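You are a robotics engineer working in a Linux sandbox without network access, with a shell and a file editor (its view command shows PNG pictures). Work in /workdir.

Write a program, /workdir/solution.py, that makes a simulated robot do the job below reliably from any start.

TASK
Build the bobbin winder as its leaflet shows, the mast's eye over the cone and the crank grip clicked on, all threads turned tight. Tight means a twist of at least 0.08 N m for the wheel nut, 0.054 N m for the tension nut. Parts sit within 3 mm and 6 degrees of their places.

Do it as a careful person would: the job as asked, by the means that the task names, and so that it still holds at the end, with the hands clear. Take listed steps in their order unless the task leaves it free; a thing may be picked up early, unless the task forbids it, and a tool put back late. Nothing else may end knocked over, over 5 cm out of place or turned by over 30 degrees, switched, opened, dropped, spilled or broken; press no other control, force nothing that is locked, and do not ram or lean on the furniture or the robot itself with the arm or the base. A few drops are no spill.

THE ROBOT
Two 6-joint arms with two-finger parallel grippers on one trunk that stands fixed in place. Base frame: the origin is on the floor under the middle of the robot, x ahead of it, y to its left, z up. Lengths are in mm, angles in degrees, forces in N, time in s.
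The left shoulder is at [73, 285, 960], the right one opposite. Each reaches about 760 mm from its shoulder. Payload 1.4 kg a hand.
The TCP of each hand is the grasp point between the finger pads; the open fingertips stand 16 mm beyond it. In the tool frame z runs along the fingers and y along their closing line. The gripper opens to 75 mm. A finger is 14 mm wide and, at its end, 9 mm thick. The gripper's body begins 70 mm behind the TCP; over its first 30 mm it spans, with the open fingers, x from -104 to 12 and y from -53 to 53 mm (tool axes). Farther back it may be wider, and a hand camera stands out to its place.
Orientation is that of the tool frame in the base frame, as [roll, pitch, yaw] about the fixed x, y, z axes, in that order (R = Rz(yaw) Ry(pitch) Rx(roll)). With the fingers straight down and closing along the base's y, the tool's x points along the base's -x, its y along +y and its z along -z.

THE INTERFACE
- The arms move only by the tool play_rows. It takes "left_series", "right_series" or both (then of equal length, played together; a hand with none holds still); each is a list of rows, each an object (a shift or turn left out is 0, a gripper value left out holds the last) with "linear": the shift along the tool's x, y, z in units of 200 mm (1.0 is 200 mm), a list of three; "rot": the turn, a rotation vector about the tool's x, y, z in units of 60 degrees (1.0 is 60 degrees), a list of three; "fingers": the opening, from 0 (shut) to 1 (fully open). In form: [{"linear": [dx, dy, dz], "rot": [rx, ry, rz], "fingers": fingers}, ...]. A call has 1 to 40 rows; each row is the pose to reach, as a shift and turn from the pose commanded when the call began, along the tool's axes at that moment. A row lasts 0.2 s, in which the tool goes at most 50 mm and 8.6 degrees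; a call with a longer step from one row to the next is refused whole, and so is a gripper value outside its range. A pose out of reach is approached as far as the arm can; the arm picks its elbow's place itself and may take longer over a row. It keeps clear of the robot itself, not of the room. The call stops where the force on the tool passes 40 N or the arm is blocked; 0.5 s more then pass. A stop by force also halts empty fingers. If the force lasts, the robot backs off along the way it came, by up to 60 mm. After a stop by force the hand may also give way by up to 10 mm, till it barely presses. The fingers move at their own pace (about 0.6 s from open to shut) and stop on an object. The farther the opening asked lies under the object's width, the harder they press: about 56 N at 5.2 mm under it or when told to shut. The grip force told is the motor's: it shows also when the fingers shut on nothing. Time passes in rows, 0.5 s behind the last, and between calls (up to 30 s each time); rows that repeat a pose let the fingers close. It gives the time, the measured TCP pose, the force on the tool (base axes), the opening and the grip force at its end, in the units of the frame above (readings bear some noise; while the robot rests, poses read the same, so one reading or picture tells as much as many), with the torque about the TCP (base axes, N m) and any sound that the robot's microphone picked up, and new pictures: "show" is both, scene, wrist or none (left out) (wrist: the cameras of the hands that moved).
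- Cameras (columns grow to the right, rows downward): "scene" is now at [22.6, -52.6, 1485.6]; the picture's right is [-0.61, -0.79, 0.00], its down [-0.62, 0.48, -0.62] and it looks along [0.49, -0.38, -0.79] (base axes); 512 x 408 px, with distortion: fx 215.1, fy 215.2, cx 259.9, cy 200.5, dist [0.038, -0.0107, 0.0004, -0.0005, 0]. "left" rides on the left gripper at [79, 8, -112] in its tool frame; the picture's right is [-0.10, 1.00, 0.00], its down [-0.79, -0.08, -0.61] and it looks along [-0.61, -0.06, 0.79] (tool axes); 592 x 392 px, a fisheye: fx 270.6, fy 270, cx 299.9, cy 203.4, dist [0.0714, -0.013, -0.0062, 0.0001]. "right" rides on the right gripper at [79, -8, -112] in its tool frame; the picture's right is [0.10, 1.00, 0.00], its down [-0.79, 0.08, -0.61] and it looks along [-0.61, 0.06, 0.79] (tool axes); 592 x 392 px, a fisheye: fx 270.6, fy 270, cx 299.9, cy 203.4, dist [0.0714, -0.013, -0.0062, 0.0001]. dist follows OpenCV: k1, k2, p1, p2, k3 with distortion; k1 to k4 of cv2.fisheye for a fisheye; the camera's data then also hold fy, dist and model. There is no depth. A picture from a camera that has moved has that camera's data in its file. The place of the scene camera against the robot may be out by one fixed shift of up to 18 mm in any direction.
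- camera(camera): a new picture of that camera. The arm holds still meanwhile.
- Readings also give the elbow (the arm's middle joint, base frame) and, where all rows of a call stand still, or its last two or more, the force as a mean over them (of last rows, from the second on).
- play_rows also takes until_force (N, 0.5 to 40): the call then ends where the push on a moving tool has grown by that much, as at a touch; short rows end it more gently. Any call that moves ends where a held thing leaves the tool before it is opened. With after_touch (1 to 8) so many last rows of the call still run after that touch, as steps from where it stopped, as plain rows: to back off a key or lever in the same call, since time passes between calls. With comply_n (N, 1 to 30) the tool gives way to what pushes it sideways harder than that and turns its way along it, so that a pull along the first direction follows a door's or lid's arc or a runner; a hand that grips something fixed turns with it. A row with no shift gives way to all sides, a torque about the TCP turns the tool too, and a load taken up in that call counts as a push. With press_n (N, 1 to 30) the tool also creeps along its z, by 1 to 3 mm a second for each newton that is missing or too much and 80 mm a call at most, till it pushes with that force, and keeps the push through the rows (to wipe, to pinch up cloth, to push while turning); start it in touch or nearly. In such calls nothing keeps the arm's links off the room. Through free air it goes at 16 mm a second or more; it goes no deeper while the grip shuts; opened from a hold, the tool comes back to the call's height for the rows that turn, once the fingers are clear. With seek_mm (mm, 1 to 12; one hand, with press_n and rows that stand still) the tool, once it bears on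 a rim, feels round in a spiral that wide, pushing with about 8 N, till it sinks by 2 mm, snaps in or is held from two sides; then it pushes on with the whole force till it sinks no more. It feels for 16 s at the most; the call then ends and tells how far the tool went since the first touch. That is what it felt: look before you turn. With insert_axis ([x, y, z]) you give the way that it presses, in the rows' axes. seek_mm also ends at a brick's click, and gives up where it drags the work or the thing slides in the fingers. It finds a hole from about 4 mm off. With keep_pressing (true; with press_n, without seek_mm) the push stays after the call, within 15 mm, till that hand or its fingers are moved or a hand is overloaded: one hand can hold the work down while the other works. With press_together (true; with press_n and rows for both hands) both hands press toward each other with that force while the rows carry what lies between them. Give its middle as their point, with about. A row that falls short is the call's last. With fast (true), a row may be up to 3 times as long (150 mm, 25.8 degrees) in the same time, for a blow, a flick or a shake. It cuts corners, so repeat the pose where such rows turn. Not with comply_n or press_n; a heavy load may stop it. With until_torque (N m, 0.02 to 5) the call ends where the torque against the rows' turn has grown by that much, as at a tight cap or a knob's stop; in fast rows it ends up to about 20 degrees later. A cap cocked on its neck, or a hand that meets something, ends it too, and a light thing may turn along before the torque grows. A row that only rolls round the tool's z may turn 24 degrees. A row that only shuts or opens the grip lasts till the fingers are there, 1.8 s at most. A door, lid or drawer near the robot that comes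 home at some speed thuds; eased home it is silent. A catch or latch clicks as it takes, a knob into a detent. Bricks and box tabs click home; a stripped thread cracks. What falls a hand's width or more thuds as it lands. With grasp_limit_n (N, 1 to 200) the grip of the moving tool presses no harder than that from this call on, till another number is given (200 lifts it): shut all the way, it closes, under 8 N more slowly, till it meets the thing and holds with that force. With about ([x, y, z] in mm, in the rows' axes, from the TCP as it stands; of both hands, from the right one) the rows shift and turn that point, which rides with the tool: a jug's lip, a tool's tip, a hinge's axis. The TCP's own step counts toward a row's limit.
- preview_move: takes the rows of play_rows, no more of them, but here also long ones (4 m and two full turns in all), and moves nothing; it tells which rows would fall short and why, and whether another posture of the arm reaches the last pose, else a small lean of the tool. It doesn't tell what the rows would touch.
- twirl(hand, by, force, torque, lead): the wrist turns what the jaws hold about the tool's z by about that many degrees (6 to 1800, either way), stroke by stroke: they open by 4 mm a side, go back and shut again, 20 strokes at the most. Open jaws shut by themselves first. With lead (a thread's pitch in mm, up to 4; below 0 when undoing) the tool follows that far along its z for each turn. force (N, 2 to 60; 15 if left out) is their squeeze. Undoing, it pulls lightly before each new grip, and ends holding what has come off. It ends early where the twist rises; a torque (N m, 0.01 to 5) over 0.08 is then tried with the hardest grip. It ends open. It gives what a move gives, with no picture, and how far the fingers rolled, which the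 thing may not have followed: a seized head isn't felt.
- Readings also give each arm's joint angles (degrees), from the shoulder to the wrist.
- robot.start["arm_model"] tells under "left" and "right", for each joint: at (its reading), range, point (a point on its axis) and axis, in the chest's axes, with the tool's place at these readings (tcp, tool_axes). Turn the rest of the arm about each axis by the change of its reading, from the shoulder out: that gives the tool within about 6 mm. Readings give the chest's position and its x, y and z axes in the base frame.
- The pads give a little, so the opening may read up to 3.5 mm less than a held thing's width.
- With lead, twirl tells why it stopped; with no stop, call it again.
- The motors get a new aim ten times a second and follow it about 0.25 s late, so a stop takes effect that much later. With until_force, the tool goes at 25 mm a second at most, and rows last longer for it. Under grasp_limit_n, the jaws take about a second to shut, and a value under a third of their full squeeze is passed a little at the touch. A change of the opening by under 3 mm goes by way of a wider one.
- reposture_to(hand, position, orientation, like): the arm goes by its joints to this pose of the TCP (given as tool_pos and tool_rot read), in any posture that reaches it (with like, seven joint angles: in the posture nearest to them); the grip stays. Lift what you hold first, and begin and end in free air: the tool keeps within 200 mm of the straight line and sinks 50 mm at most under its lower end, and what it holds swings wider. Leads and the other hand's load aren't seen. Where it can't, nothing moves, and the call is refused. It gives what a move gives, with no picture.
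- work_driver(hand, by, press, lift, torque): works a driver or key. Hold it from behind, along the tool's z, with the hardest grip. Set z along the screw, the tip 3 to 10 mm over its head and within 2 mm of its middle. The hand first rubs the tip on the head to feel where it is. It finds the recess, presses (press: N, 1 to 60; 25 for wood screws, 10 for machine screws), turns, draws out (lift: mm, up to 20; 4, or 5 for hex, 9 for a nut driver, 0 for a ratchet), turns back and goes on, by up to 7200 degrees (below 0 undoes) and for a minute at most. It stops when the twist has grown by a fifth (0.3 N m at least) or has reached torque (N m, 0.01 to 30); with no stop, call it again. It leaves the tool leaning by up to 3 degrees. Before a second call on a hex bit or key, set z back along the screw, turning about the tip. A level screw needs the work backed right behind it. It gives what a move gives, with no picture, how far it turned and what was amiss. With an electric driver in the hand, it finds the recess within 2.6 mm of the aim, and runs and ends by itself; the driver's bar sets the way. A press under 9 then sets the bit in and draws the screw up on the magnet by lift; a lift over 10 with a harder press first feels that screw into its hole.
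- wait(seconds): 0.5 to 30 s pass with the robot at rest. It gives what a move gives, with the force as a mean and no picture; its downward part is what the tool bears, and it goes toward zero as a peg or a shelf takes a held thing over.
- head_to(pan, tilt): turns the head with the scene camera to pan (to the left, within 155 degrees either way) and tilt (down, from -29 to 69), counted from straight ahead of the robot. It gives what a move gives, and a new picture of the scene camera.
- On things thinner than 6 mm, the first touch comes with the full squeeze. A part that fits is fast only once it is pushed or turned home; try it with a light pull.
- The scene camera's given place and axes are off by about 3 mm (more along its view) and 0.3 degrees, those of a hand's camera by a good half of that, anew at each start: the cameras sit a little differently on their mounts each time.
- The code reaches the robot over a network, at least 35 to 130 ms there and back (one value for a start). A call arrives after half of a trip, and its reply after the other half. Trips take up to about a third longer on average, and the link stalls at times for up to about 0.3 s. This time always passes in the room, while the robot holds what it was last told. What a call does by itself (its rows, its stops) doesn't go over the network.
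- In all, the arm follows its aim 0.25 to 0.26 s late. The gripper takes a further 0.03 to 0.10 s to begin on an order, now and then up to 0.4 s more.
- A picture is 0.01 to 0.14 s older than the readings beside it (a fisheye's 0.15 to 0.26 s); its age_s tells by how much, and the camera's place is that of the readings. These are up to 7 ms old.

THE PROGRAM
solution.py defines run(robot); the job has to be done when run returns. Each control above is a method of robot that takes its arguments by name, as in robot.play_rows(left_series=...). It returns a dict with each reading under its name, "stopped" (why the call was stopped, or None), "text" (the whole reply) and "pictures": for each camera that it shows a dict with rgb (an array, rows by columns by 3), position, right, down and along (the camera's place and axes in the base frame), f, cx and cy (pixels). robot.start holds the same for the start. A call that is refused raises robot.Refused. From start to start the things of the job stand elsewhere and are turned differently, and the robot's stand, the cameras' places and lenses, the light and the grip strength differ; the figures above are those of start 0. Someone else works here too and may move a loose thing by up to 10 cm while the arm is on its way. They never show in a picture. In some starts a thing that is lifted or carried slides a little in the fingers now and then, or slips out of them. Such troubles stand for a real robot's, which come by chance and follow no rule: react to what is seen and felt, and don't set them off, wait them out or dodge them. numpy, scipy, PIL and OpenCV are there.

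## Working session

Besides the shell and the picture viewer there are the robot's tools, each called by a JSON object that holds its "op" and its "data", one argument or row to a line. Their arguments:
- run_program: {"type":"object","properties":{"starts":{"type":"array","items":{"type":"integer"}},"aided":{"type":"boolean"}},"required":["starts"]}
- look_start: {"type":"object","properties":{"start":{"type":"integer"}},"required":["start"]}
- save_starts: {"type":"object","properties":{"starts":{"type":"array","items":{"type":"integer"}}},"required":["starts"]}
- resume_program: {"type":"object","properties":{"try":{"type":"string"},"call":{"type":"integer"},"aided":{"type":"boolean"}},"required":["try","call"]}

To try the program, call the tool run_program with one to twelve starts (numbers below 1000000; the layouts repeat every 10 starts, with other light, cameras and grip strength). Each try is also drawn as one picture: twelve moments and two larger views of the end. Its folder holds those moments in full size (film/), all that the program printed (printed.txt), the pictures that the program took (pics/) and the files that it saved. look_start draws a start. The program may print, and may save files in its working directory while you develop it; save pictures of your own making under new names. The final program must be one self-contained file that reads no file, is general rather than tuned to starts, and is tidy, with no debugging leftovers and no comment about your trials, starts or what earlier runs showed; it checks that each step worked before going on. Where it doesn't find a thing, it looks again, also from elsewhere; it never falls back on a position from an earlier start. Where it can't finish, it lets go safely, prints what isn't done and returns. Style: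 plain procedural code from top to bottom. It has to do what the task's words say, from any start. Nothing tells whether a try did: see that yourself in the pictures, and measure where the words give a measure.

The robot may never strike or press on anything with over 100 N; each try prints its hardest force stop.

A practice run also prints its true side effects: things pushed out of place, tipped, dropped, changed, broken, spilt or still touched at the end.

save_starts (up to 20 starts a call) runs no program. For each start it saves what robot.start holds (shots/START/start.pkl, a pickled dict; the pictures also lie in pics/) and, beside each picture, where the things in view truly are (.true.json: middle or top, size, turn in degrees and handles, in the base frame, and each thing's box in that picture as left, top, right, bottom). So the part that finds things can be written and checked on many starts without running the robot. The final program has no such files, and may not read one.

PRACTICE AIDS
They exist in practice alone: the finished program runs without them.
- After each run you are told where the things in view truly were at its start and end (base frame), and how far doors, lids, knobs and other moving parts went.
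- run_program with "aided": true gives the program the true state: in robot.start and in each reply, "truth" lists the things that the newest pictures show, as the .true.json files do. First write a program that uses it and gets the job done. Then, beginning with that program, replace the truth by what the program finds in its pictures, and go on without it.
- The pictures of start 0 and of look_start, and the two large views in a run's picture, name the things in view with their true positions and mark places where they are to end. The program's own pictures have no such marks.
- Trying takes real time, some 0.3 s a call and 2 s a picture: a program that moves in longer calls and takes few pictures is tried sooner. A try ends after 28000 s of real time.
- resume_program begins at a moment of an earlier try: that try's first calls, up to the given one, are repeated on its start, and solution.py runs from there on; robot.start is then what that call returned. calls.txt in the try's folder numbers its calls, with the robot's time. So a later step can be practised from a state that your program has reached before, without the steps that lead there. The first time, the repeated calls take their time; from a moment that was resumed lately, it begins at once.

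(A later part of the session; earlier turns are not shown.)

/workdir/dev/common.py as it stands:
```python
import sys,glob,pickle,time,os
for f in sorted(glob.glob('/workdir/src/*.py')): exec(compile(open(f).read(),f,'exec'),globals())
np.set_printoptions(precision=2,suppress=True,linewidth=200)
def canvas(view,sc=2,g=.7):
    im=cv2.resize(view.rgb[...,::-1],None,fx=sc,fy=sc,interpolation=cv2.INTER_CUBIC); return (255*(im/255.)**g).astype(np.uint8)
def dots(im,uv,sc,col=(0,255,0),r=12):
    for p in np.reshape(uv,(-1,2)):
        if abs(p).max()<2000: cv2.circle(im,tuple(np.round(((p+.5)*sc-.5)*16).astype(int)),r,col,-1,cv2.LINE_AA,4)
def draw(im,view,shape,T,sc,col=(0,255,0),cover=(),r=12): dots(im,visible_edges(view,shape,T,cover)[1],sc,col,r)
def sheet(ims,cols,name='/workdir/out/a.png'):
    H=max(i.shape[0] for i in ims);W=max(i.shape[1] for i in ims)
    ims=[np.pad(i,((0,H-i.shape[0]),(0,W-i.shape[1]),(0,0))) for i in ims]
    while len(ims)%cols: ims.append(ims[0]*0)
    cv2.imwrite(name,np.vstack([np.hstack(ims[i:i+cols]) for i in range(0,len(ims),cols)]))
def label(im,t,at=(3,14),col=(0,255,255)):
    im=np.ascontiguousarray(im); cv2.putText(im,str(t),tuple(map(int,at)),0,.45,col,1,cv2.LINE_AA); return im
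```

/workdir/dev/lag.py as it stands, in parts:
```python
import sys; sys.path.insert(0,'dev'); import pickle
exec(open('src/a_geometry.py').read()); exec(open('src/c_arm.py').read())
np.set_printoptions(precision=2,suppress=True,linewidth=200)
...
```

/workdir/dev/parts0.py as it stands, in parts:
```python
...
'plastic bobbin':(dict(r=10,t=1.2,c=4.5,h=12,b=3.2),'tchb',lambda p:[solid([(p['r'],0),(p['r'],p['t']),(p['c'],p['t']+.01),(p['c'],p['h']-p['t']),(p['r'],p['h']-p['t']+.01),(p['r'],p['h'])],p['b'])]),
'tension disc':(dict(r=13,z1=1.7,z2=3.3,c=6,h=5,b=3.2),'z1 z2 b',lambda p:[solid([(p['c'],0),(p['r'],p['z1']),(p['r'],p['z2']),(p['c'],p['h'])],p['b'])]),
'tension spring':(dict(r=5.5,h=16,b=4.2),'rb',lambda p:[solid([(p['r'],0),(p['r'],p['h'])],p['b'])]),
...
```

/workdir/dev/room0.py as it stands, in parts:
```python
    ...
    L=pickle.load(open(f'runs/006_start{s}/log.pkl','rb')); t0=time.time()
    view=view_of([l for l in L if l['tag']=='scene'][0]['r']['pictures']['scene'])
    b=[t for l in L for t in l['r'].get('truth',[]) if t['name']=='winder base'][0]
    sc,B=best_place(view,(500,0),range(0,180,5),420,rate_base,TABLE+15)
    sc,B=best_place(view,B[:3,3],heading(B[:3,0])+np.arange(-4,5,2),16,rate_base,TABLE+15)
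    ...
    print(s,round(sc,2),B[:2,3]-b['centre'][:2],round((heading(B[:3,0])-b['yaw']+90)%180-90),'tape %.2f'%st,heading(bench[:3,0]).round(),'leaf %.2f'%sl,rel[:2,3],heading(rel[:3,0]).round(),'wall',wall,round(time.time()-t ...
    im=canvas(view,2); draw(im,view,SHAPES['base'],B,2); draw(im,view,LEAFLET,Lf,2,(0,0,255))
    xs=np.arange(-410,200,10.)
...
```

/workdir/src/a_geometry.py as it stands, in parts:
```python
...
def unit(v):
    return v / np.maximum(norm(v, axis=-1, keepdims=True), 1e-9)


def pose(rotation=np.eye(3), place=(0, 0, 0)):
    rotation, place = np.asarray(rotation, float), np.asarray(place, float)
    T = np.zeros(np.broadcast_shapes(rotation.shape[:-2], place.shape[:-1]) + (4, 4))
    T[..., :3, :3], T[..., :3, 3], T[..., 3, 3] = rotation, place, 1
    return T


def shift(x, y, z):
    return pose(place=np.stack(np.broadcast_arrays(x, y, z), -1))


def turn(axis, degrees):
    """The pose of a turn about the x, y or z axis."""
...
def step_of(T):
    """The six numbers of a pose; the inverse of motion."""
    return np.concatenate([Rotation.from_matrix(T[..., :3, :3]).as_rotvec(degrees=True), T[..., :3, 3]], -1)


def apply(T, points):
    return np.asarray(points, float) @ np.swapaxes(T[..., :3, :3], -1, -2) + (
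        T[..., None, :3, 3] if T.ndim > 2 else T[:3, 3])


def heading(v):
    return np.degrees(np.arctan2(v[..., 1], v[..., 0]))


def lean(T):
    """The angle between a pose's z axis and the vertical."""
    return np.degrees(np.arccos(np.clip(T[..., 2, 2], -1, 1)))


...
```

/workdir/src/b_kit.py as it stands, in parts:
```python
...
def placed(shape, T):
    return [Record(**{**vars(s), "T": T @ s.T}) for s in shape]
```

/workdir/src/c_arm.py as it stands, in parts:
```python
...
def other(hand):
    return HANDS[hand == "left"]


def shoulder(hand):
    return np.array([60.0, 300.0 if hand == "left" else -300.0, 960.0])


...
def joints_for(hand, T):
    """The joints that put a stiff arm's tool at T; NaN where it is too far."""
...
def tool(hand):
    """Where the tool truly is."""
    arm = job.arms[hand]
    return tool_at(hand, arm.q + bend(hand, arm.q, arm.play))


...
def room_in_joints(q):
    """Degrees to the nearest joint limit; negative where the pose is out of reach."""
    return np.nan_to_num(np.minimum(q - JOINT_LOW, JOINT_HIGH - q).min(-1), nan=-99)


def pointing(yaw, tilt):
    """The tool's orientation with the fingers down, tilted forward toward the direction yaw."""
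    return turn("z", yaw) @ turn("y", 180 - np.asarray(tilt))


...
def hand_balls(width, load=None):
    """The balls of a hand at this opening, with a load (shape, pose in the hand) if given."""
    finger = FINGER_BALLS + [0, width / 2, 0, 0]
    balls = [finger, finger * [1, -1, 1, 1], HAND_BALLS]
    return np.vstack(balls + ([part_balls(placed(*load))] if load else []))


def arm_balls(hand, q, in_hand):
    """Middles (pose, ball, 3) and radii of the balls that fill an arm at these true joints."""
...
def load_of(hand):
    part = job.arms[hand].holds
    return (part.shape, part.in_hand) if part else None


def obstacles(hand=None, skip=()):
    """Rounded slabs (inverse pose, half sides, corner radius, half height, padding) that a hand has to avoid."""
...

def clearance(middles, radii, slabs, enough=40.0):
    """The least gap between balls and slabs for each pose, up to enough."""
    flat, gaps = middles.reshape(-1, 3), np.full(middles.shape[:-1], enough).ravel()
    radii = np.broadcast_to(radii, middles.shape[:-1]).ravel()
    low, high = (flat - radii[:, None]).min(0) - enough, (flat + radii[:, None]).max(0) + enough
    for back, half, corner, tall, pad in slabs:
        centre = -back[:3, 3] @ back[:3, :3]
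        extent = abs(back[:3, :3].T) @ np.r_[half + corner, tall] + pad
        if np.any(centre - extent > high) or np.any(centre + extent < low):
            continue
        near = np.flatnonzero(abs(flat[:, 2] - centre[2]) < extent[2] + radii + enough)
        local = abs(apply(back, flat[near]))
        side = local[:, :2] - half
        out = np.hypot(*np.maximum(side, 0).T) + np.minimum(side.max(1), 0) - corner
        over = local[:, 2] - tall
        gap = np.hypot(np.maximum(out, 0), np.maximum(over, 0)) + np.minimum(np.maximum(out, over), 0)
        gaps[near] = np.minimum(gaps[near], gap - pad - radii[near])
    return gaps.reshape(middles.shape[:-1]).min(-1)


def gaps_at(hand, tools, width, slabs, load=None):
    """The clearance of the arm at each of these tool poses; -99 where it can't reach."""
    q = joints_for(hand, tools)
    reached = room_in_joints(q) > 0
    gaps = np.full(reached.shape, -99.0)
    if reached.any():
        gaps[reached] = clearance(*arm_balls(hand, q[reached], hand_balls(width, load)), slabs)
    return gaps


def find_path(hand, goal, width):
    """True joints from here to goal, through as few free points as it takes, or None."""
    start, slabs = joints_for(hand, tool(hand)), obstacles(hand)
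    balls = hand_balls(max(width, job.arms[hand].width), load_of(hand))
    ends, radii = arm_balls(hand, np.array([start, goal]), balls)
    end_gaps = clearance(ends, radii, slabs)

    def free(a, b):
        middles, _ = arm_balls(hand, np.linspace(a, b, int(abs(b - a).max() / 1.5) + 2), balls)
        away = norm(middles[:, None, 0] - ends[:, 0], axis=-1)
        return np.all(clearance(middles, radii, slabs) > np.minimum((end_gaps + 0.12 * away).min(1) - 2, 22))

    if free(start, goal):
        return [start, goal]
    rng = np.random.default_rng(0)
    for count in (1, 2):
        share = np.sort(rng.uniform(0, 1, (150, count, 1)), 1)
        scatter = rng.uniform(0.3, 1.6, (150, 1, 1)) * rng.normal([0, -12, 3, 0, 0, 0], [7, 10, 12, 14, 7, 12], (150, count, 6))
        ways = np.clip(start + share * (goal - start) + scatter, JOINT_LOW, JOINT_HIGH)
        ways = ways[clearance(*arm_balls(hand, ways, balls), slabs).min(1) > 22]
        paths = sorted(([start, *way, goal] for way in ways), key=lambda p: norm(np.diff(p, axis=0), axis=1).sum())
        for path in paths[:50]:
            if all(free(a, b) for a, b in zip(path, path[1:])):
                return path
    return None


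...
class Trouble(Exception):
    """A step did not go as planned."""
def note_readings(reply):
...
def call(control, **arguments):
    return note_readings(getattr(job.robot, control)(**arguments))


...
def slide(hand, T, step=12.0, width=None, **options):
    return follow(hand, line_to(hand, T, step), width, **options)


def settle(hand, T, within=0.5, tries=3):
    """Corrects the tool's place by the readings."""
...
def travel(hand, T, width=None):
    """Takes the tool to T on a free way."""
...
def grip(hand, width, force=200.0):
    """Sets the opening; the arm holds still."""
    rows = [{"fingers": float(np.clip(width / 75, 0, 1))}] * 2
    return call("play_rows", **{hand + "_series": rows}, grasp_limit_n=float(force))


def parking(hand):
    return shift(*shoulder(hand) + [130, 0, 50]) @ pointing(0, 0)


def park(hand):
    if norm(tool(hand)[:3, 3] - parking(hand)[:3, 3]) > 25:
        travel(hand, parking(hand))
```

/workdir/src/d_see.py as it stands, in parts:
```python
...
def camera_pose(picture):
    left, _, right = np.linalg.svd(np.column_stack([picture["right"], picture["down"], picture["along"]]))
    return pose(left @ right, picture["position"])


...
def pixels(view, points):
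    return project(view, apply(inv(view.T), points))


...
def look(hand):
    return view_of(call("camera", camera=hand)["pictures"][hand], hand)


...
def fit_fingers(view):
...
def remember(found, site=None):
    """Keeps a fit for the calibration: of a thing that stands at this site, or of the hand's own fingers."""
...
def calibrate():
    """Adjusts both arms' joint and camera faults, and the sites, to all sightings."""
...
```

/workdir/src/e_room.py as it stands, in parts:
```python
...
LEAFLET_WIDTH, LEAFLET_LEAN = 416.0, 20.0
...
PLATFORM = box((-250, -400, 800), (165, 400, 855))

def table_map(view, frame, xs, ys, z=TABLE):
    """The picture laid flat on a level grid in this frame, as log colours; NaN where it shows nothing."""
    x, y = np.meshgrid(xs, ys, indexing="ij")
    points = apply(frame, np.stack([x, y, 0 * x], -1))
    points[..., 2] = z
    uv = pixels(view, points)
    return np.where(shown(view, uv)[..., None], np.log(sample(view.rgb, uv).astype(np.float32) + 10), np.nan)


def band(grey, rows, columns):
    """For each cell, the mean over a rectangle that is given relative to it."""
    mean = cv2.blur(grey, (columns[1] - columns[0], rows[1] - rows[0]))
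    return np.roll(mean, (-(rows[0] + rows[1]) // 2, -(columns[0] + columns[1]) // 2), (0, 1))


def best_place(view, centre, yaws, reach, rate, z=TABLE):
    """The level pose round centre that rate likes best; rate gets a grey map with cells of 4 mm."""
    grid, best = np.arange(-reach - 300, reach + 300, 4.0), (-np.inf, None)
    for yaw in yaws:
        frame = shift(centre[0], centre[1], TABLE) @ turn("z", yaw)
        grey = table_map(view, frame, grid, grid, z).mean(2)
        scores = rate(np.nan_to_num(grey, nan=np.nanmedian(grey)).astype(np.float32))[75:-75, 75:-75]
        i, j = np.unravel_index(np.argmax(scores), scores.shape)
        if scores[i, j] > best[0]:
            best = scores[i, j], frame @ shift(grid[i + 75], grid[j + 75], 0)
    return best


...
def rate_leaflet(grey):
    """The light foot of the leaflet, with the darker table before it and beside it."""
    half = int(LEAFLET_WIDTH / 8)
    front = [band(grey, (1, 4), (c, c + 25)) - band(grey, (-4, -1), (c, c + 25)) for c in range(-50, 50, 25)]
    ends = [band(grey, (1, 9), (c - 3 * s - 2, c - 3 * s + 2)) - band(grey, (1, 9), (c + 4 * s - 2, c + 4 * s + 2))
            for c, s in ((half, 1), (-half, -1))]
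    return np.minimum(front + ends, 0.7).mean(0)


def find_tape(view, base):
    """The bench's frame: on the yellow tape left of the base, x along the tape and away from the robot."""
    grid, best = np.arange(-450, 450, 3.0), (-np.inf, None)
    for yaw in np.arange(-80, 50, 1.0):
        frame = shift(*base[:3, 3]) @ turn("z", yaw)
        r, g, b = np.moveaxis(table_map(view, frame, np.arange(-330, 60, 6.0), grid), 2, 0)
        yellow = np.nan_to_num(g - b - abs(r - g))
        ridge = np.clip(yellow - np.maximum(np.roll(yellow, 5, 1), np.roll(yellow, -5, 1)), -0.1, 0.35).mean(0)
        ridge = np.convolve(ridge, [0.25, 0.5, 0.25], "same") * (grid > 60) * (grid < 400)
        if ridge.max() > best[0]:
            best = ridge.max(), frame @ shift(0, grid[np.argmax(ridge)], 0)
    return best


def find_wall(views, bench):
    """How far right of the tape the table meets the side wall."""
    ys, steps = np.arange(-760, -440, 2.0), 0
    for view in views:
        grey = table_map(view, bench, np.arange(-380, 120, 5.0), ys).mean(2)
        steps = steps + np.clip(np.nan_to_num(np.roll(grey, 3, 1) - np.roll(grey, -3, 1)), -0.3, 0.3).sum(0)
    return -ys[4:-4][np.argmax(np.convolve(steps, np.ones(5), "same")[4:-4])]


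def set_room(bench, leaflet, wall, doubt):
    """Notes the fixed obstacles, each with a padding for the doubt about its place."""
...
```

View /workdir/out/a.png

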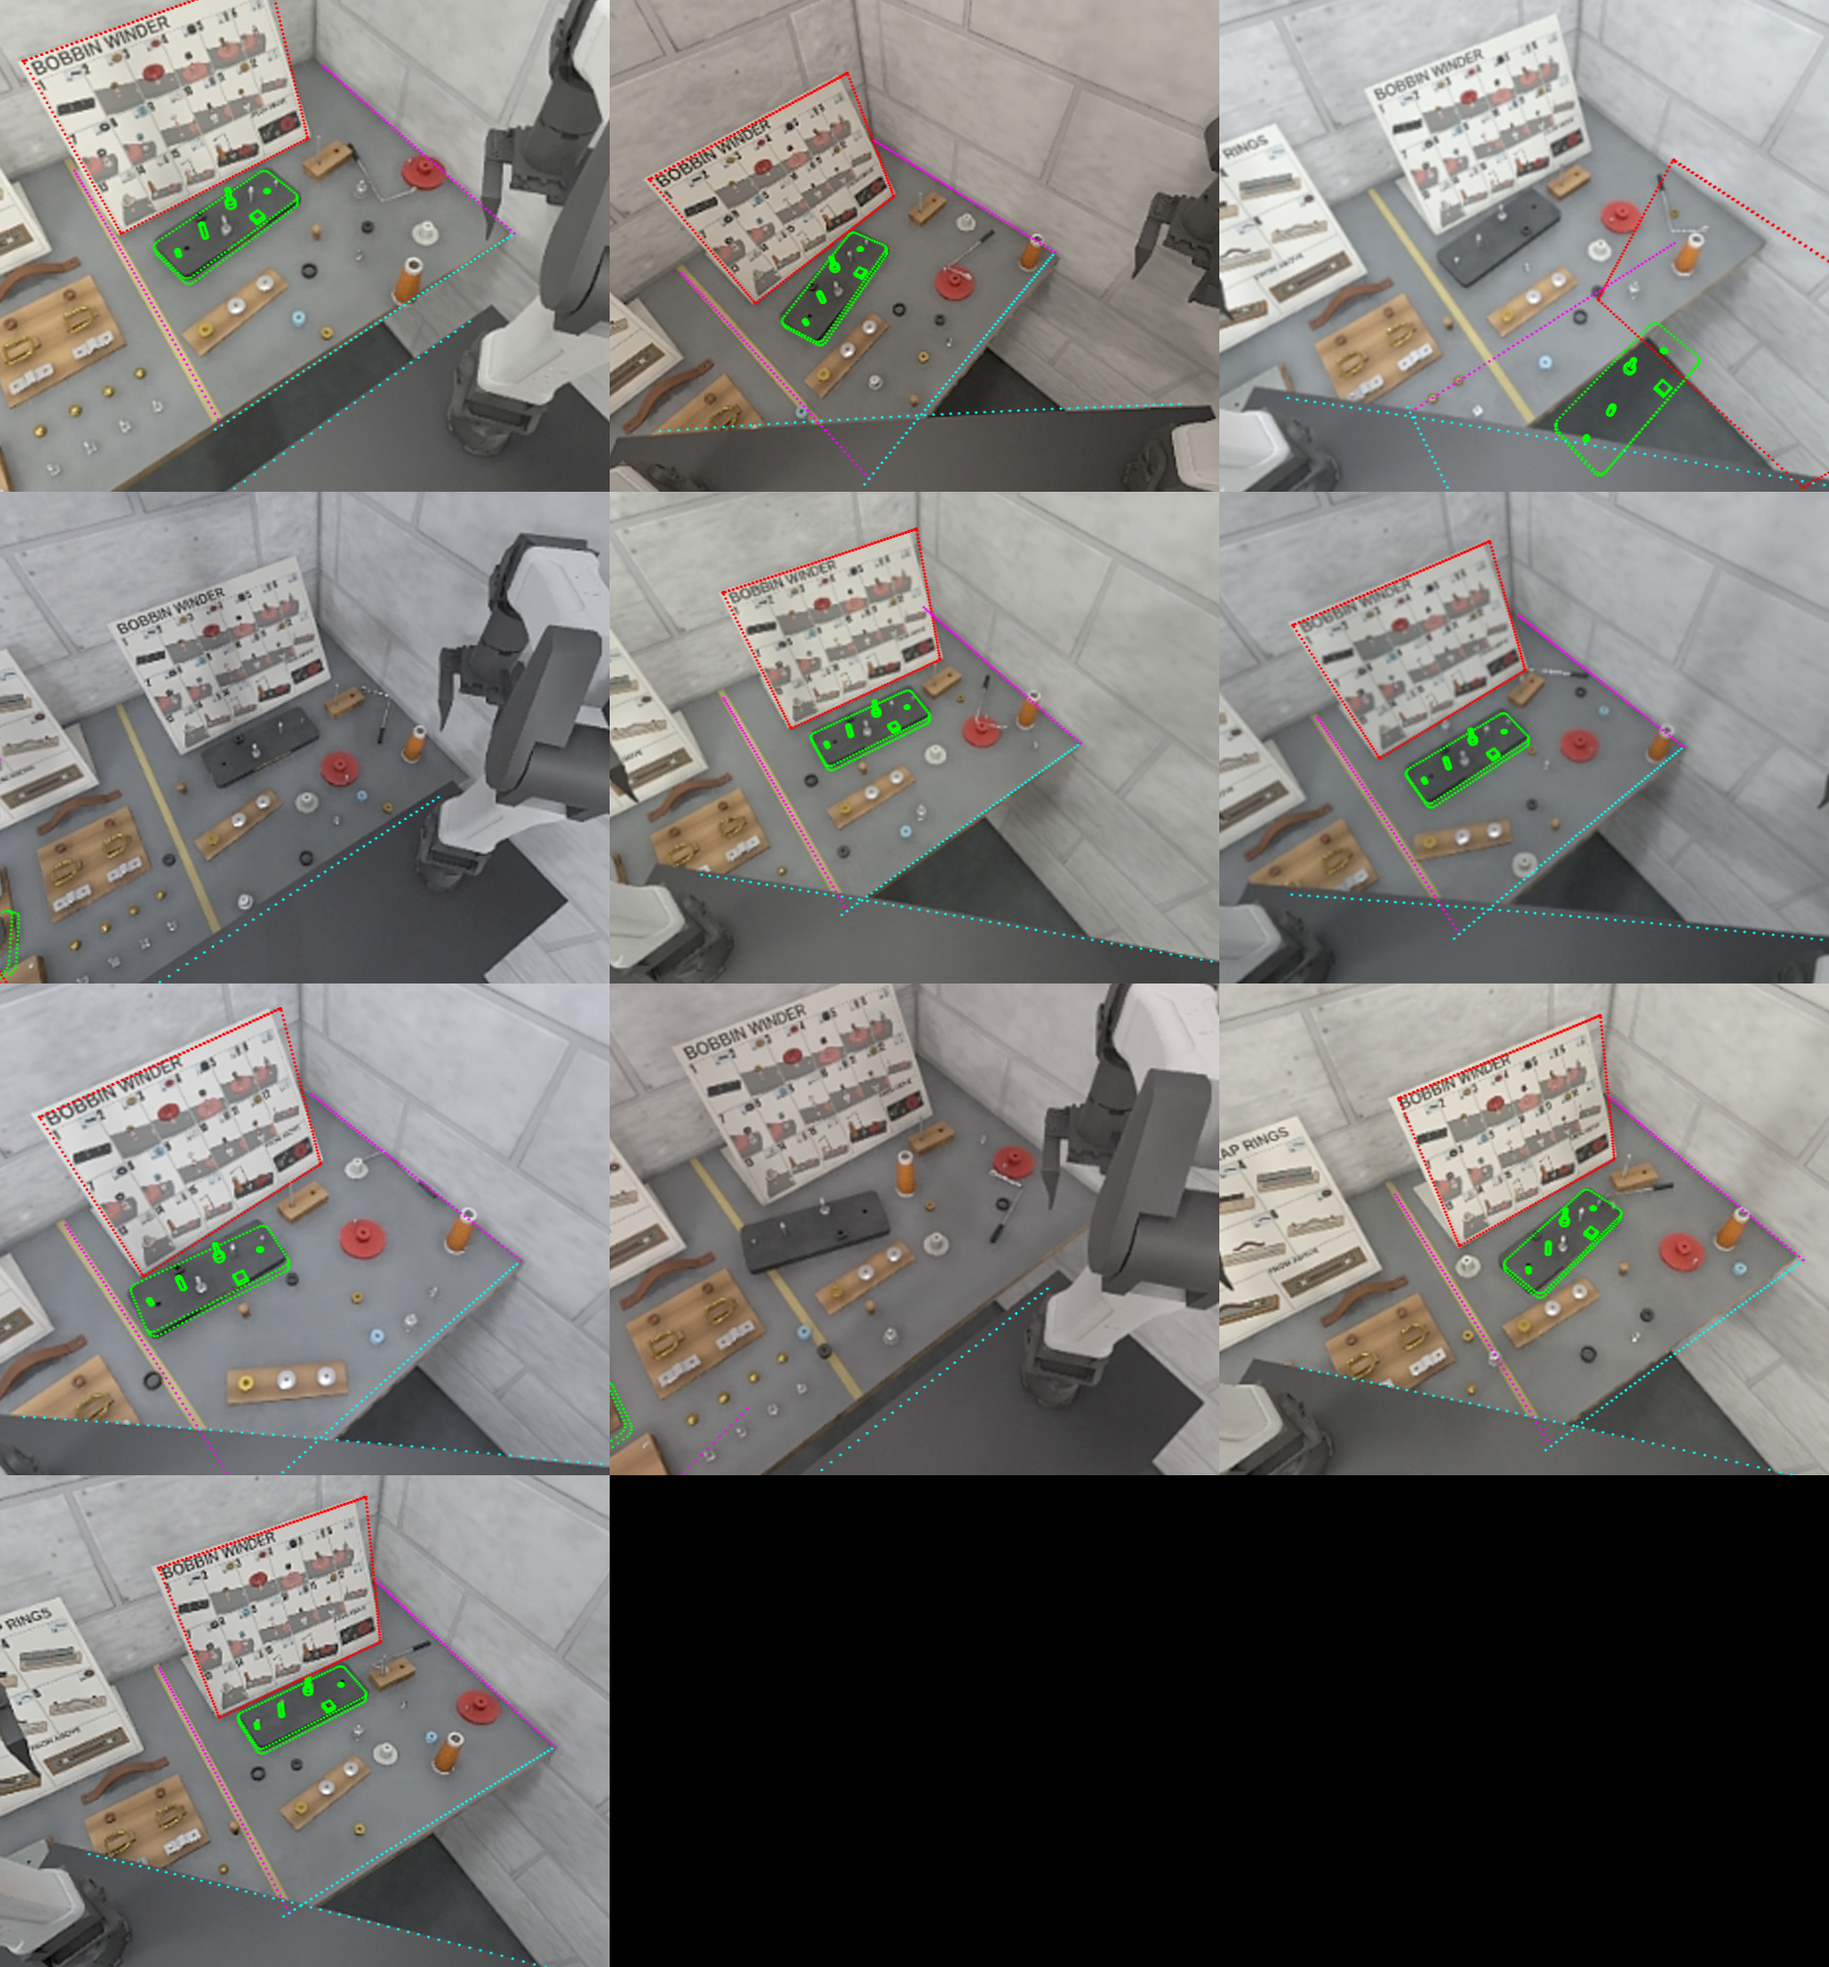

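```bash
cd /workdir; python - <<'E'
s=open('src/e_room.py').read()
a=s.index('def find_tape'); b=s.index('def find_wall')
s=s[:a]+'''def find_tape(view):
    """The bench's frame: on the rightmost yellow tape, with x along it and away from the robot."""
    ys, found = np.arange(-700, 500, 3.0), []
    for yaw in np.arange(-85, 85, 1.0):
        r, g, b = np.moveaxis(table_map(view, turn("z", yaw), np.arange(200, 900, 8.0), ys), 2, 0)
        yellow = np.nan_to_num(g - b - abs(r - g))
        ridge = np.clip(yellow - np.maximum(np.roll(yellow, 5, 1), np.roll(yellow, -5, 1)), -0.02, 0.25).mean(0)
        found += [(score, yaw, y) for score, y in zip(np.convolve(ridge, [0.25, 0.5, 0.25], "same"), ys) if score > 0.02]
    score, yaw, y = max(found, default=(0, 0, 0))
    score, yaw, y = max([f for f in found if f[0] > 0.6 * score and f[2] < y - 300] or [(score, yaw, y)])
    return score, turn("z", yaw) @ shift(0, y, TABLE)


def find_bench(view):
    """The poses of the bench (level with the leaflet's foot), the leaflet and the base, or None."""
    tape_score, bench = find_tape(view)
    yaw = heading(bench[:3, 0])
    leaflet_score, leaflet = max((best_place(view, apply(bench, (x, -250, 0)), yaw + np.arange(-7, 8), 100, rate_leaflet)
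                                  for x in (550, 700, 850)), key=lambda found: found[0])
    bench = bench @ shift((inv(bench) @ leaflet)[0, 3], 0, 0)
    _, base = best_place(view, apply(bench, (-170, -220, 0)), range(0, 180, 5), 140, rate_base, TABLE + 15)
    base_score, base = best_place(view, base[:3, 3], heading(base[:3, 0]) + np.arange(-4, 5), 16, rate_base, TABLE + 15)
    print(tape_score, leaflet_score, base_score)
    return (bench, leaflet, base) if tape_score > 0.04 and leaflet_score > 0.3 and base_score > 0.25 else None


'''+s[b:]
open('src/e_room.py','w').write(s)
s=open('dev/room0.py').read()
a=s.index('    sc,B=best'); b=s.index('    im=canvas')
s=s[:a]+'''    bench,Lf,B=find_bench(view); rel=inv(bench)@Lf; wall=find_wall([view],bench)
    print(s,B[:2,3]-b['centre'][:2],round((heading(B[:3,0])-b['yaw']+90)%180-90),heading(bench[:3,0]).round(),(turn('z',-heading(bench[:3,0]))@bench)[:2,3],rel[1,3],heading(rel[:3,0]).round(),'wall',wall,(inv(bench)@B)[:2,3],round(time.time()-t0,1))
'''+s[b:]
open('dev/room0.py','w').write(s)
E
python dev/room0.py
```

```text
0.2124718576669693 0.48849928 0.59664834
20 [ 7.77 -0.86] 2 0.0 [683.03 -58.  ] -222.5754487907053 2.0 wall 600.0 [-103.26 -183.86] 3.1
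0.15567748248577118 0.5099383 0.63615334
21 [-4.1  -0.99] 4 45.0 [542.  -4.] -266.0 -0.0 wall 598.0 [ -99.42 -205.23] 2.0
0.19495923817157745 0.47981492 0.55165696
22 [11.2 -8.9] 4 45.0 [ 600. -118.] -270.0 -0.0 wall 608.0 [ -94.92 -162.08] 2.1
0.20097075775265694 0.5904463 0.455757
23 [ 18.51 -13.79] -3 0.0 [595.51  41.  ] -292.43761853393016 2.0 wall 602.0 [ -89.99 -251.79] 2.2
0.1795891337096691 0.5216224 0.56533384
24 [ 0.9  16.32] -1 45.0 [649.34   2.  ] -299.4166099075765 -3.0 wall 600.0 [-103.3  -237.88] 2.1
0.1748739741742611 0.4678253 0.5923722
25 [3.05 7.19] -2 45.0 [670.76  -7.  ] -328.8484037938883 5.0 wall 600.0 [-194.   -207.86] 2.5
0.17023088410496712 0.4906297 0.5240642
26 [ 8.26 -0.18] 0 45.0 [608.77  -4.  ] -325.1634772244615 5.0 wall 602.0 [-144.15 -154.  ] 2.1
0.15938233770430088 0.50432116 0.7181953
27 [19.78 13.28] 0 0.0 [668. -97.] -274.0 0.0 wall 608.0 [-126.22  -99.72] 2.0
0.1664075292646885 0.52210516 0.64190924
28 [4.72 2.91] 4 45.0 [ 526.66 -100.  ] -263.23961736688557 3.0 wall 600.0 [-114.68 -234.33] 2.1
0.1941106915473938 0.56034684 0.6016805
29 [3.39 1.  ] 0 45.0 [594. -61.] -270.0000000000001 -0.0 wall 598.0 [ -74. -220.] 3.0
```

```bash
cd /workdir; python - <<'E'
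s=open('src/e_room.py').read()
s=s.replace('''def table_map(view, frame, xs, ys, z=TABLE):
    """The picture laid flat on a level grid in this frame, as log colours; NaN where it shows nothing."""
    x, y = np.meshgrid(xs, ys, indexing="ij")
    points = apply(frame, np.stack([x, y, 0 * x], -1))
    points[..., 2] = z
    uv = pixels(view, points)
''','''def flat_map(view, frame, xs, ys):
    """The picture laid on a grid in the frame's xy plane, as log colours; NaN where it shows nothing."""
    x, y = np.meshgrid(xs, ys, indexing="ij")
    uv = pixels(view, apply(frame, np.stack([x, y, 0 * x], -1)))
''').replace('table_map(view, frame, grid, grid, z)','flat_map(view, frame @ shift(0, 0, z), grid, grid)').replace('rate, z=TABLE)','rate, z=0.0)').replace('TABLE + 15','15').replace('table_map(view, turn("z", yaw),','flat_map(view, turn("z", yaw) @ shift(0, 0, TABLE),').replace('table_map','flat_map')
s=s.replace("    print(tape_score, leaflet_score, base_score)\n","")
s=s.replace('''    half = int(LEAFLET_WIDTH / 8)
    front = [band(grey, (1, 4), (c, c + 25)) - band(grey, (-4, -1), (c, c + 25)) for c in range(-50, 50, 25)]
    ends = [band(grey, (1, 9), (c - 3 * s - 2, c - 3 * s + 2)) - band(grey, (1, 9), (c + 4 * s - 2, c + 4 * s + 2))
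            for c, s in ((half, 1), (-half, -1))]
    return np.minimum(front + ends, 0.7).mean(0)
''','''    steps = [band(grey, (0, 3), (c, c + 26)) - band(grey, (-3, 0), (c, c + 26)) for c in range(-52, 52, 26)]
    return np.minimum(steps, 0.7).mean(0)


def centre_leaflet(view, leaflet):
    """Shifts the leaflet along its foot to where its two sides show."""
    ys, half = np.arange(-340, 340, 2.0), int(LEAFLET_WIDTH / 4)
    grey = flat_map(view, leaflet @ turn("y", LEAFLET_LEAN - 90), np.arange(10, 150, 4.0), ys).mean(2)
    rise = np.clip(np.nan_to_num(np.roll(grey, -2, 1) - np.roll(grey, 2, 1)), -0.5, 0.5).sum(0)
    return leaflet @ shift(0, ys[half:-half][np.argmax(rise[:-2 * half] - rise[2 * half:])], 0)
''').replace('with the darker table before it and beside it','with the darker table before it')
s=s.replace('''    bench = bench @ shift((inv(bench) @ leaflet)[0, 3], 0, 0)
''','''    leaflet = centre_leaflet(view, leaflet)
    bench = bench @ shift((inv(bench) @ leaflet)[0, 3], 0, 0)
''')
s+='''
def viewpoints(hand, target, distances, tilts=range(-20, 50, 10), turns=range(-60, 61, 15)):
    """Free tool poses from which the hand's camera shows the target above the fingers."""
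    distance, tilt, yaw = (a.ravel() for a in np.meshgrid(distances, tilts, turns))
    middle = apply(job.arms[hand].mount, unit(np.array([0, -0.38, 1])) * distance[:, None])
    tools = shift(*target) @ pointing(heading(target - shoulder(hand)) + yaw, tilt) @ pose(place=-middle)
    return tools[gaps_at(hand, tools, 75, obstacles(hand), load_of(hand)).min(-1) > 25]


def sight_base(view, search=0.0, spread=(0.5, 0.5, 0.5, 2, 2, 1.5)):
    """Fits the base in a picture, and keeps a good fit for the calibration."""
    cover = [s for thing in job.things if thing is not job.base and thing.T is not None
             and norm(thing.T[:2, 3] - job.base.T[:2, 3]) < 260 for s in placed(thing.shape, where(thing))]
    found = fit(view, job.base.shape, job.base.T, spread, search, cover)
    found.good = found.score > 0.4 and found.count > 70
    if found.good:
        remember(found, job.base)
    return found


def where(thing):
    for hand, arm in job.arms.items():
        if arm.holds is thing:
            return tool(hand) @ thing.in_hand
    return thing.T


def calibrate_arm(hand):
    """Looks at the base from several sides; gives the pictures."""
    spots, views, been = viewpoints(hand, job.base.T[:3, 3], (230, 300, 380, 470)), [], []
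    if not len(spots):
        return views
    distance = norm(spots[:, :3, 3] - job.base.T[:3, 3], axis=1)
    joints = joints_for(hand, spots)
    been.append(np.argmin(abs(distance - 220) + 3 * abs(joints[:, 5]) + abs(lean(spots) - 170)))
    for _ in range(5):
        been.append(np.argmax(norm(joints[:, None] - joints[been], axis=2).min(1) - 0.15 * distance))
    for spot in spots[been[:1] + sorted(been[1:], key=lambda i: joints[i, 5])]:
        travel(hand, spot, 75)
        view = look(hand)
        fingers = fit_fingers(view)
        if fingers.score > 0.45:
            remember(fingers)
        known = sum(s.hand == hand and s.site is job.base for s in job.sightings)
        if not any(s.site for s in job.sightings):
            job.base.T = max((job.base.T @ turn("z", a) for a in (0, 180)),
                             key=lambda T: fit(view, job.base.shape, T, (3, 3, 4, 30, 30, 10), 45).score)
        sight_base(view, *((45, (3, 3, 4, 30, 30, 10)) if known < 2 else (20, (1.5, 1.5, 2, 10, 10, 5))))
        calibrate()
        views.append(view)
    return views


def new_thing(kind, T=None, shape=None):
    thing = Record(kind=kind, shape=shape or SHAPES[kind], T=T, in_hand=None)
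    job.things.append(thing)
    return thing


def wake(robot):
    """Takes over the robot's start readings and draws both arms back."""
    vars(job).clear()
    vars(job).update(robot=robot, things=[], sightings=[], room=[(PLATFORM, 8.0)], arms={
        hand: Record(q=None, aim=None, play=0.0, droop=np.zeros(6), fault=np.zeros(12), holds=None) for hand in HANDS})
    note_readings(robot.start)
    for hand, arm in job.arms.items():
        arm.mount = inv(arm.aim) @ camera_pose(robot.start["pictures"][hand])
    for hand in HANDS:
        call("reposture_to", hand=hand, position=robot.start[hand + "_tool_pos"], orientation=robot.start[hand + "_tool_rot"])
    for hand in HANDS:
        slide(hand, parking(hand), 25)


def survey_room():
    """Finds the bench and the base with the head camera, then calibrates both arms on the base."""
    first = job.robot.start["head pan, tilt"][0]
    for pan, tilt in ((first, 55), (first - 20, 50), (first + 20, 50), (0, 45)):
        scene = view_of(call("head_to", pan=pan, tilt=tilt)["pictures"]["scene"])
        found = find_bench(scene)
        if found:
            break
    else:
        raise Trouble("the bench and the winder's base were not found")
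    bench, leaflet, base = found
    wall = find_wall([scene], bench)
    set_room(bench, leaflet, wall, 25.0)
    job.base, views = new_thing("base", base), []
    for hand in sorted(HANDS, key=lambda h: norm(shoulder(h) - base[:3, 3])):
        views += calibrate_arm(hand)
        park(hand)
    offset = shift(*(job.base.T - base)[:3, 3])
    set_room(offset @ bench, offset @ leaflet, wall, 8.0)
    return views

'''
open('src/e_room.py','w').write(s)
s=open('src/c_arm.py').read()
a=s.index('def clearance'); b=s.index('def find_path')
s=s[:a]+'''def clearance(middles, radii, slabs, enough=40.0):
    """For each pose and each slab, the least gap between the pose's balls and that slab, up to enough."""
    flat, count = middles.reshape(-1, 3), len(radii)
    gaps, radii = np.full((len(slabs), len(flat) // count), enough), np.resize(radii, len(flat))
    low, high = (flat - radii[:, None]).min(0) - enough, (flat + radii[:, None]).max(0) + enough
    for least, (back, half, corner, tall, pad) in zip(gaps, slabs):
        centre = -back[:3, 3] @ back[:3, :3]
        extent = abs(back[:3, :3].T) @ np.r_[half + corner, tall] + pad
        if np.any(centre - extent > high) or np.any(centre + extent < low):
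            continue
        near = np.flatnonzero(abs(flat[:, 2] - centre[2]) < extent[2] + radii + enough)
        local = abs(apply(back, flat[near]))
        side = local[:, :2] - half
        out = np.hypot(*np.maximum(side, 0).T) + np.minimum(np.maximum(*side.T), 0) - corner
        over = local[:, 2] - tall
        gap = np.hypot(np.maximum(out, 0), np.maximum(over, 0)) + np.minimum(np.maximum(out, over), 0)
        np.minimum.at(least, near // count, gap - pad - radii[near])
    return gaps.T.reshape(middles.shape[:-2] + (len(slabs),))


def gaps_at(hand, tools, width, slabs, load=None):
    """The arm's gaps to the slabs at each of these tool poses; -99 where it can't reach."""
    q = joints_for(hand, tools)
    reached = room_in_joints(q) > 0
    gaps = np.full(reached.shape + (len(slabs),), -99.0)
    if reached.any():
        gaps[reached] = clearance(*arm_balls(hand, q[reached], hand_balls(width, load)), slabs)
    return gaps


'''+s[b:]
s=s.replace('''        away = norm(middles[:, None, 0] - ends[:, 0], axis=-1)
        return np.all(clearance(middles, radii, slabs) > np.minimum((end_gaps + 0.12 * away).min(1) - 2, 22))''','''        away = norm(middles[:, None, 0] - ends[:, 0], axis=-1)[..., None]
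        return np.all(clearance(middles, radii, slabs) > np.minimum((end_gaps + 0.12 * away).min(1) - 2, 22))''').replace("slabs).min(1) > 22]","slabs).min((1, 2)) > 22]")
open('src/c_arm.py','w').write(s)
E
cat > src/g_handle.py <<'E'

# ------------------------------------------------------------------ picking and placing

# For each kind: the width where it is held, the height of the fingers' lowest corner over its foot, the squeeze.
GRIPS = {"washer": (22, -3, 20), "wheel": (26, 13, 40), "wheel nut": (22, 2, 25), "crank grip": (17, 17, 40),
         "spindle": (18, 15, 30), "tyre": (27, 2, 20), "bobbin": (20, 1.5, 15), "disc": (26, -3, 20),
         "spring": (11, 5, 12), "tension nut": (18, 2, 25), "rod": (6, 55, 40), "seat": (20, 11, 30), "cone": (27, 62, 25)}
TILTS, TURNS = np.meshgrid(np.arange(0, 61, 5.0), np.arange(-100, 101, 10.0), indexing="ij")


def grasp_at(foot, yaw, tilt, low):
    """The tool pose at which the fingertips straddle an upright part, down to low above its foot."""
    height = low + 7 * (np.cos(np.radians(tilt)) + abs(np.sin(np.radians(tilt))))
    return pose(place=foot + np.multiply.outer(height, UP)) @ pointing(yaw, tilt) @ shift(0, 0, -9)


def rate_grasps(hand, foot, part, opening, rise, slabs):
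    """The cost of holding the part at this place for each tilt and turn; also the yaws."""
    yaws = heading(foot - shoulder(hand)) + TURNS
    tools = shift(0, 0, np.array([2, 0.4 * rise, rise])[:, None, None]) @ grasp_at(foot, yaws, TILTS, GRIPS[part.kind][1])
    gaps = gaps_at(hand, tools, opening, slabs).min(0)
    cost = np.sum(np.maximum(12 - gaps, 0) ** 2, -1) / 12 + 1000 * (gaps.min(-1) < 1)
    cost += np.maximum(10 - room_in_joints(joints_for(hand, tools)).min(0), 0) + (TURNS / 35) ** 2
    return cost, yaws


def plan_carry(part, goal, rise):
    """The hand, the tilt and the two yaws with which the part is best taken from where it stands to goal."""
    width, slabs, plans = GRIPS[part.kind][0], obstacles(skip=[part]), []
    for hand in HANDS:
        take, take_yaws = rate_grasps(hand, part.T[:3, 3], part, width + 14, 45, slabs)
        put, put_yaws = rate_grasps(hand, goal, part, width + 8, rise, slabs)
        costs = take.min(1) + put.min(1) + (TILTS[:, 0] / 18) ** 2
        i = np.argmin(costs)
        plans.append(Record(cost=costs[i], hand=hand, tilt=TILTS[i, 0],
                            take=take_yaws[i, np.argmin(take[i])], put=put_yaws[i, np.argmin(put[i])]))
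    return min(plans, key=lambda plan: plan.cost)


def others(part, near):
    return [s for thing in job.things if thing is not part and thing.T is not None
            and norm(where(thing)[:2, 3] - near[:2]) < 200 for s in placed(thing.shape, where(thing))]


def pick(hand, part, yaw, tilt):
    """Takes an upright part."""
    arm, (width, low, squeeze) = job.arms[hand], GRIPS[part.kind]
    part.T = shift(*part.T[:3, 3]) @ turn("z", yaw)
    travel(hand, shift(0, 0, 45) @ grasp_at(part.T[:3, 3], yaw, tilt, low), 75)
    found = fit(look(hand), part.shape, part.T, (0.5, 0.5, 0.5, 6, 6, 0.8), 14, others(part, part.T[:3, 3]))
    T = shift(*found.T[:3, 3]) @ turn("z", yaw)
    goal = grasp_at(T[:3, 3], yaw, tilt, low)
    slide(hand, shift(0, 0, 14) @ goal, 12, width + 14)
    slide(hand, goal, 5)
    settle(hand, goal, 0.7)
    found = fit(look(hand), part.shape, T, (0.5, 0.5, 0.5, 2, 2, 0.5), 3, others(part, part.T[:3, 3]))
    T = shift(*found.T[:3, 3]) @ turn("z", yaw)
    goal = grasp_at(T[:3, 3], yaw, tilt, low)
    settle(hand, goal, 1.0)
    before = inv(tool(hand)) @ T
    grip(hand, 0, squeeze)
    before[1, 3] = 0
    part.in_hand = part.grasped = before
    arm.holds = part
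    slide(hand, shift(0, 0, 45) @ tool(hand), 10)


def sight_held(view, part):
    found = fit(view, part.shape, tool(view.hand) @ part.grasped, (0.8, 2.0, 1.0, 1.2, 0.6, 0.7))
    part.in_hand = inv(tool(view.hand)) @ found.T
    return found

E
cat > dev/hook.py <<'E'

# ---- dev only
import pickle as _pk, time as _time, sys as _sys, traceback as _tb, os as _os
np.set_printoptions(precision=2,suppress=True,linewidth=200)
class _Proxy:
    def __init__(s,robot): s.r=robot; s.start=robot.start; s.Refused=robot.Refused; s.n=0; s.f=open('calls.pkl','wb'); s.truth={}; s.note('start',{},robot.start); s.last=robot.start
    def note(s,name,k,r):
        for t in r.get('truth',[]):
            key=t['name']
            if key=='tension disc':
                ds=[k_ for k_ in s.truth if k_.startswith(key)]; near=[k_ for k_ in ds if norm(np.subtract(s.truth[k_]['centre'],t['centre']))<5]
                key=near[0] if near else key+str(len(ds))
            s.truth[key]=t
        rr=dict(r); rr['pictures']={c:{a:b for a,b in p.items() if a!='rgb'} for c,p in r.get('pictures',{}).items()}
        _pk.dump(('call',s.n,name,k,rr),s.f); s.f.flush(); s.last=r
    def __getattr__(s,name):
        def f(**k):
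            s.n+=1; r=getattr(s.r,name)(**k); s.note(name,k,r); return r
        return f
def log(*a):
    t=' '.join(str(round(float(x),2)) if isinstance(x,(float,np.floating)) else str(x) for x in a)
    with open('log.txt','a') as f: f.write(f'[{job.robot.n} {job.robot.last["clock"]:.0f}] {t}\n')
def save(*a): _pk.dump(a,job.robot.f); job.robot.f.flush()
_view_of=view_of
def view_of(picture,hand=None):
    v=_view_of(picture,hand); v.n=job.robot.n; save('view',v.n,{k:x for k,x in vars(v).items() if k not in('rgb','open')},{h:(a.fault,a.mount) for h,a in job.arms.items()}); return v
_fit=fit
def fit(view,shape,T,spread,search=0.,cover=()):
    f=_fit(view,shape,T,spread,search,cover); name=[k for k,x in SHAPES.items() if x is shape]
    if _sys._getframe(1).f_code.co_name not in _QUIET: save('fit',view.n,name[0] if name else shape,T,f.T,f.score,f.count,view.T,list(cover))
    return f
_QUIET=set()
def checkpoint(tag):
    log('CHECKPOINT',tag); st={k:v for k,v in vars(job).items() if k not in('robot',)}
    _pk.dump((st,job.robot.truth),open(f'ckpt_{job.robot.n}.pkl','wb'))
def restore(robot,path):
    st,truth=_pk.load(open(path,'rb')); vars(job).clear(); vars(job).update(st); job.robot=robot; robot.truth=truth
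    for t in job.things:
        if t.kind in SHAPES and not getattr(t,'own_shape',False): t.shape=SHAPES[t.kind]
_run=globals().get('run')
def run(robot):
    p=_Proxy(robot); job.robot=p; t0=_time.process_time()
    try: (globals().get('main') or _run)(p)
    except Exception: log(_tb.format_exc()); print(_tb.format_exc()[-400:])
    log('END cpu',_time.process_time()-t0)
E
cat > dev/build.sh <<'E'
#!/bin/sh
# usage: build.sh [experiment file]; "final" leaves the hook out
cd /workdir
if [ "$1" = final ]; then cat src/*.py > solution.py; else cat src/*.py dev/hook.py $1 > solution.py; fi
python -m py_compile solution.py && wc -l solution.py
E
chmod +x dev/build.sh
cat > dev/exp1.py <<'E'
NAMES={'washer':'thrust washer','wheel':'drive wheel','wheel nut':'wheel nut','crank grip':'crank grip','spindle':'winder spindle','tyre':'rubber tyre','bobbin':'plastic bobbin','disc':'tension disc0','disc2':'tension disc1','spring':'tension spring','tension nut':'tension nut','rod':'cone rod','seat':'cone seat','cone':'winding cone'}
def from_truth():
    tr=job.robot.truth; b=tr['winder base']; off=job.base.T@inv(shift(*b['centre'][:2],TABLE)@turn('z',b['yaw'])); log('base off',step_of(inv(shift(*b['centre'][:2],TABLE)@turn('z',b['yaw']))@job.base.T))
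    job.parts={}
    for k,n in NAMES.items():
        if n in tr: t=tr[n]; job.parts[k]=new_thing(k.rstrip('2'),shift(*t['centre'][:2],t['foot_top_z'][0]))
        else: log('no truth for',n)
def try_insert(hand,part,at,top,depth,yaw):
    arm=job.arms[hand]
    def goal(B,dz): return shift(*apply(B,(*at,top+dz)))@turn('z',yaw)@inv(part.in_hand)
    def measure(tag):
        v=look(hand); b=sight_base(v); h=sight_held(v,part); e=apply(inv(shift(*apply(b.T,(*at,top)))@turn('z',yaw)),h.T[:3,3])
        log(tag,'err',e,'lean',lean(h.T),'scores',b.score,h.score,'base d',step_of(inv(job.base.T)@b.T),'hand d',step_of(inv(part.grasped)@part.in_hand),'F',arm.force); return b.T,e
    travel(hand,goal(job.base.T,30)); B,e=measure('hover')
    for attempt in range(4):
        slide(hand,goal(B,8),8); slide(hand,goal(B,3.5),3)
        for i in range(4):
            settle(hand,goal(B,3.5),.35); B,e=measure('near')
            if norm(e[:2])<.4: break
        for dz in (0,-3,-depth):
            slide(hand,goal(B,dz),1.5,free=False); e=apply(inv(shift(*apply(B,(*at,top)))@turn('z',yaw)),where(part)[:3,3]); log('down',dz,e,arm.force)
        B2,e=measure('in')
        if e[2]<-2.5: return True
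        B=B2
    return False
def main(robot):
    wake(robot); views=survey_room()
    for h in HANDS: log(h,job.arms[h].fault,sum(s.hand==h and s.site is not None for s in job.sightings),sum(s.hand==h and s.site is None for s in job.sightings))
    from_truth(); checkpoint('survey')
    for name,at,top,depth,rest in (('washer',AXLE,AXLE_TOP,8,PLATE),('disc',POST,POST_TOP,8,COLLAR_TOP),('disc2',POST,POST_TOP,8,COLLAR_TOP+5),('spring',POST,POST_TOP,10,COLLAR_TOP+10)):
        part=job.parts.get(name)
        if part is None: continue
        plan=plan_carry(part,apply(job.base.T,(*at,top-depth)),45); log(name,plan)
        if plan.cost>500: continue
        hand=plan.hand; park(other(hand)); arm=job.arms[hand]
        pick(hand,part,plan.take,plan.tilt); log('width',arm.width,job.robot.last[hand+'_finger_force'],step_of(inv(inv(grasp_at(np.zeros(3),0,plan.tilt,GRIPS[part.kind][1])))@part.in_hand))
        if arm.width<4: arm.holds=None; grip(hand,75); continue
        ok=try_insert(hand,part,at,top,depth,plan.put); log('inserted',ok); print(name,ok,end='; ')
        grip(hand,GRIPS[part.kind][0]+10); arm.holds=None; part.T=job.base.T@shift(*at,rest)
        slide(hand,shift(0,0,45)@tool(hand),10,None); calibrate(); v=look(hand); b=sight_base(v); f=fit(v,part.shape,b.T@shift(*at,rest),(1,1,1,.5,.5,3)); log('after',f.score,(inv(b.T)@f.T)[:3,3])
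        checkpoint(name)
E
dev/build.sh dev/exp1.py; sed -i 's/^    bench,Lf,B=find_bench.*$/&/' dev/room0.py; python dev/room0.py
```

```text
1131 solution.py
20 [ 7.57 -0.17] 2 0.0 [678.9 -58. ] -218.71748346943895 2.0 wall 600.0 [ -99.32 -183.17] 4.1
21 [-4.27 -2.63] 4 45.0 [544.58  -4.  ] -398.1170781346442 1.0 wall 598.0 [-103.28 -206.26] 2.7
22 [ 7.46 -8.05] 3 45.0 [ 602.6 -118. ] -399.72269952687407 1.0 wall 608.0 [ -99.55 -158.84] 2.9
23 [ 18.31 -13.72] -4 0.0 [599.3  41. ] -286.30167558500557 2.0 wall 602.0 [ -93.99 -251.72] 3.2
24 [ 1.36 16.28] -1 45.0 [645.66   2.  ] -293.21548887407727 -3.0 wall 600.0 [ -99.32 -238.23] 3.5
25 [5.49 9.43] -1 45.0 [610.  -7.] -398.00000000000006 -0.0 wall 600.0 [-129.93 -208.  ] 3.1
26 [-0.19 12.14] 0 45.0 [550.  -4.] -262.0 -0.0 wall 600.0 [ -82.63 -139.31] 3.2
27 [19.78 13.28] 0 0.0 [668. -97.] -404.0 0.0 wall 608.0 [-126.22  -99.72] 3.2
28 [1.75 3.16] 3 45.0 [ 533.26 -100.  ] -389.0669387459619 3.0 wall 600.0 [-123.2  -232.06] 3.2
29 [3.39 1.  ] 0 45.0 [594. -61.] -264.0000000000001 -0.0 wall 598.0 [ -74. -220.] 3.1
```

```bash
cd /workdir; python - <<'E'
s=open('src/e_room.py').read()
s=s.replace("np.nan_to_num(np.roll(grey, -2, 1) - np.roll(grey, 2, 1)), -0.5, 0.5).sum(0)\n    return leaflet @ shift(0, ys[half:-half]","np.nan_to_num(grey[:, 4:] - grey[:, :-4]), -0.5, 0.5).sum(0)\n    return leaflet @ shift(0, ys[half + 2:]")
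open('src/e_room.py','w').write(s)
E
python dev/room0.py; dev/build.sh dev/exp1.py
```

```text
20 [ 7.57 -0.17] 2 0.0 [678.9 -58. ] -218.71748346943895 2.0 wall 600.0 [ -99.32 -183.17] 3.7
21 [-7.43  1.12] 4 45.0 [542.25  -4.  ] -264.1374869836878 1.0 wall 598.0 [-100.52 -201.38] 3.0
22 [ 5.95 -9.33] 2 45.0 [ 600.5 -118. ] -279.7409761081073 1.0 wall 608.0 [ -99.43 -158.68] 3.0
23 [ 18.31 -13.72] -4 0.0 [599.3  41. ] -286.30167558500557 2.0 wall 602.0 [ -93.99 -251.72] 3.1
24 [ 1.36 16.28] -1 45.0 [645.66   2.  ] -293.21548887407727 -3.0 wall 600.0 [ -99.32 -238.23] 2.7
25 [5.49 9.43] -1 45.0 [610.  -7.] -262.0000000000001 -0.0 wall 600.0 [-129.93 -208.  ] 2.7
26 [-0.19 12.14] 0 45.0 [550.  -4.] -262.0 -0.0 wall 600.0 [ -82.63 -139.31] 3.1
27 [19.78 13.28] 0 0.0 [668. -97.] -280.0 0.0 wall 608.0 [-126.22  -99.72] 3.2
28 [4.43 2.61] 4 45.0 [ 526.24 -100.  ] -255.25058108884892 3.0 wall 600.0 [-114.68 -234.33] 3.1
29 [3.39 1.  ] 0 45.0 [594. -61.] -264.0000000000001 -0.0 wall 598.0 [ -74. -220.] 3.0
1131 solution.py
```

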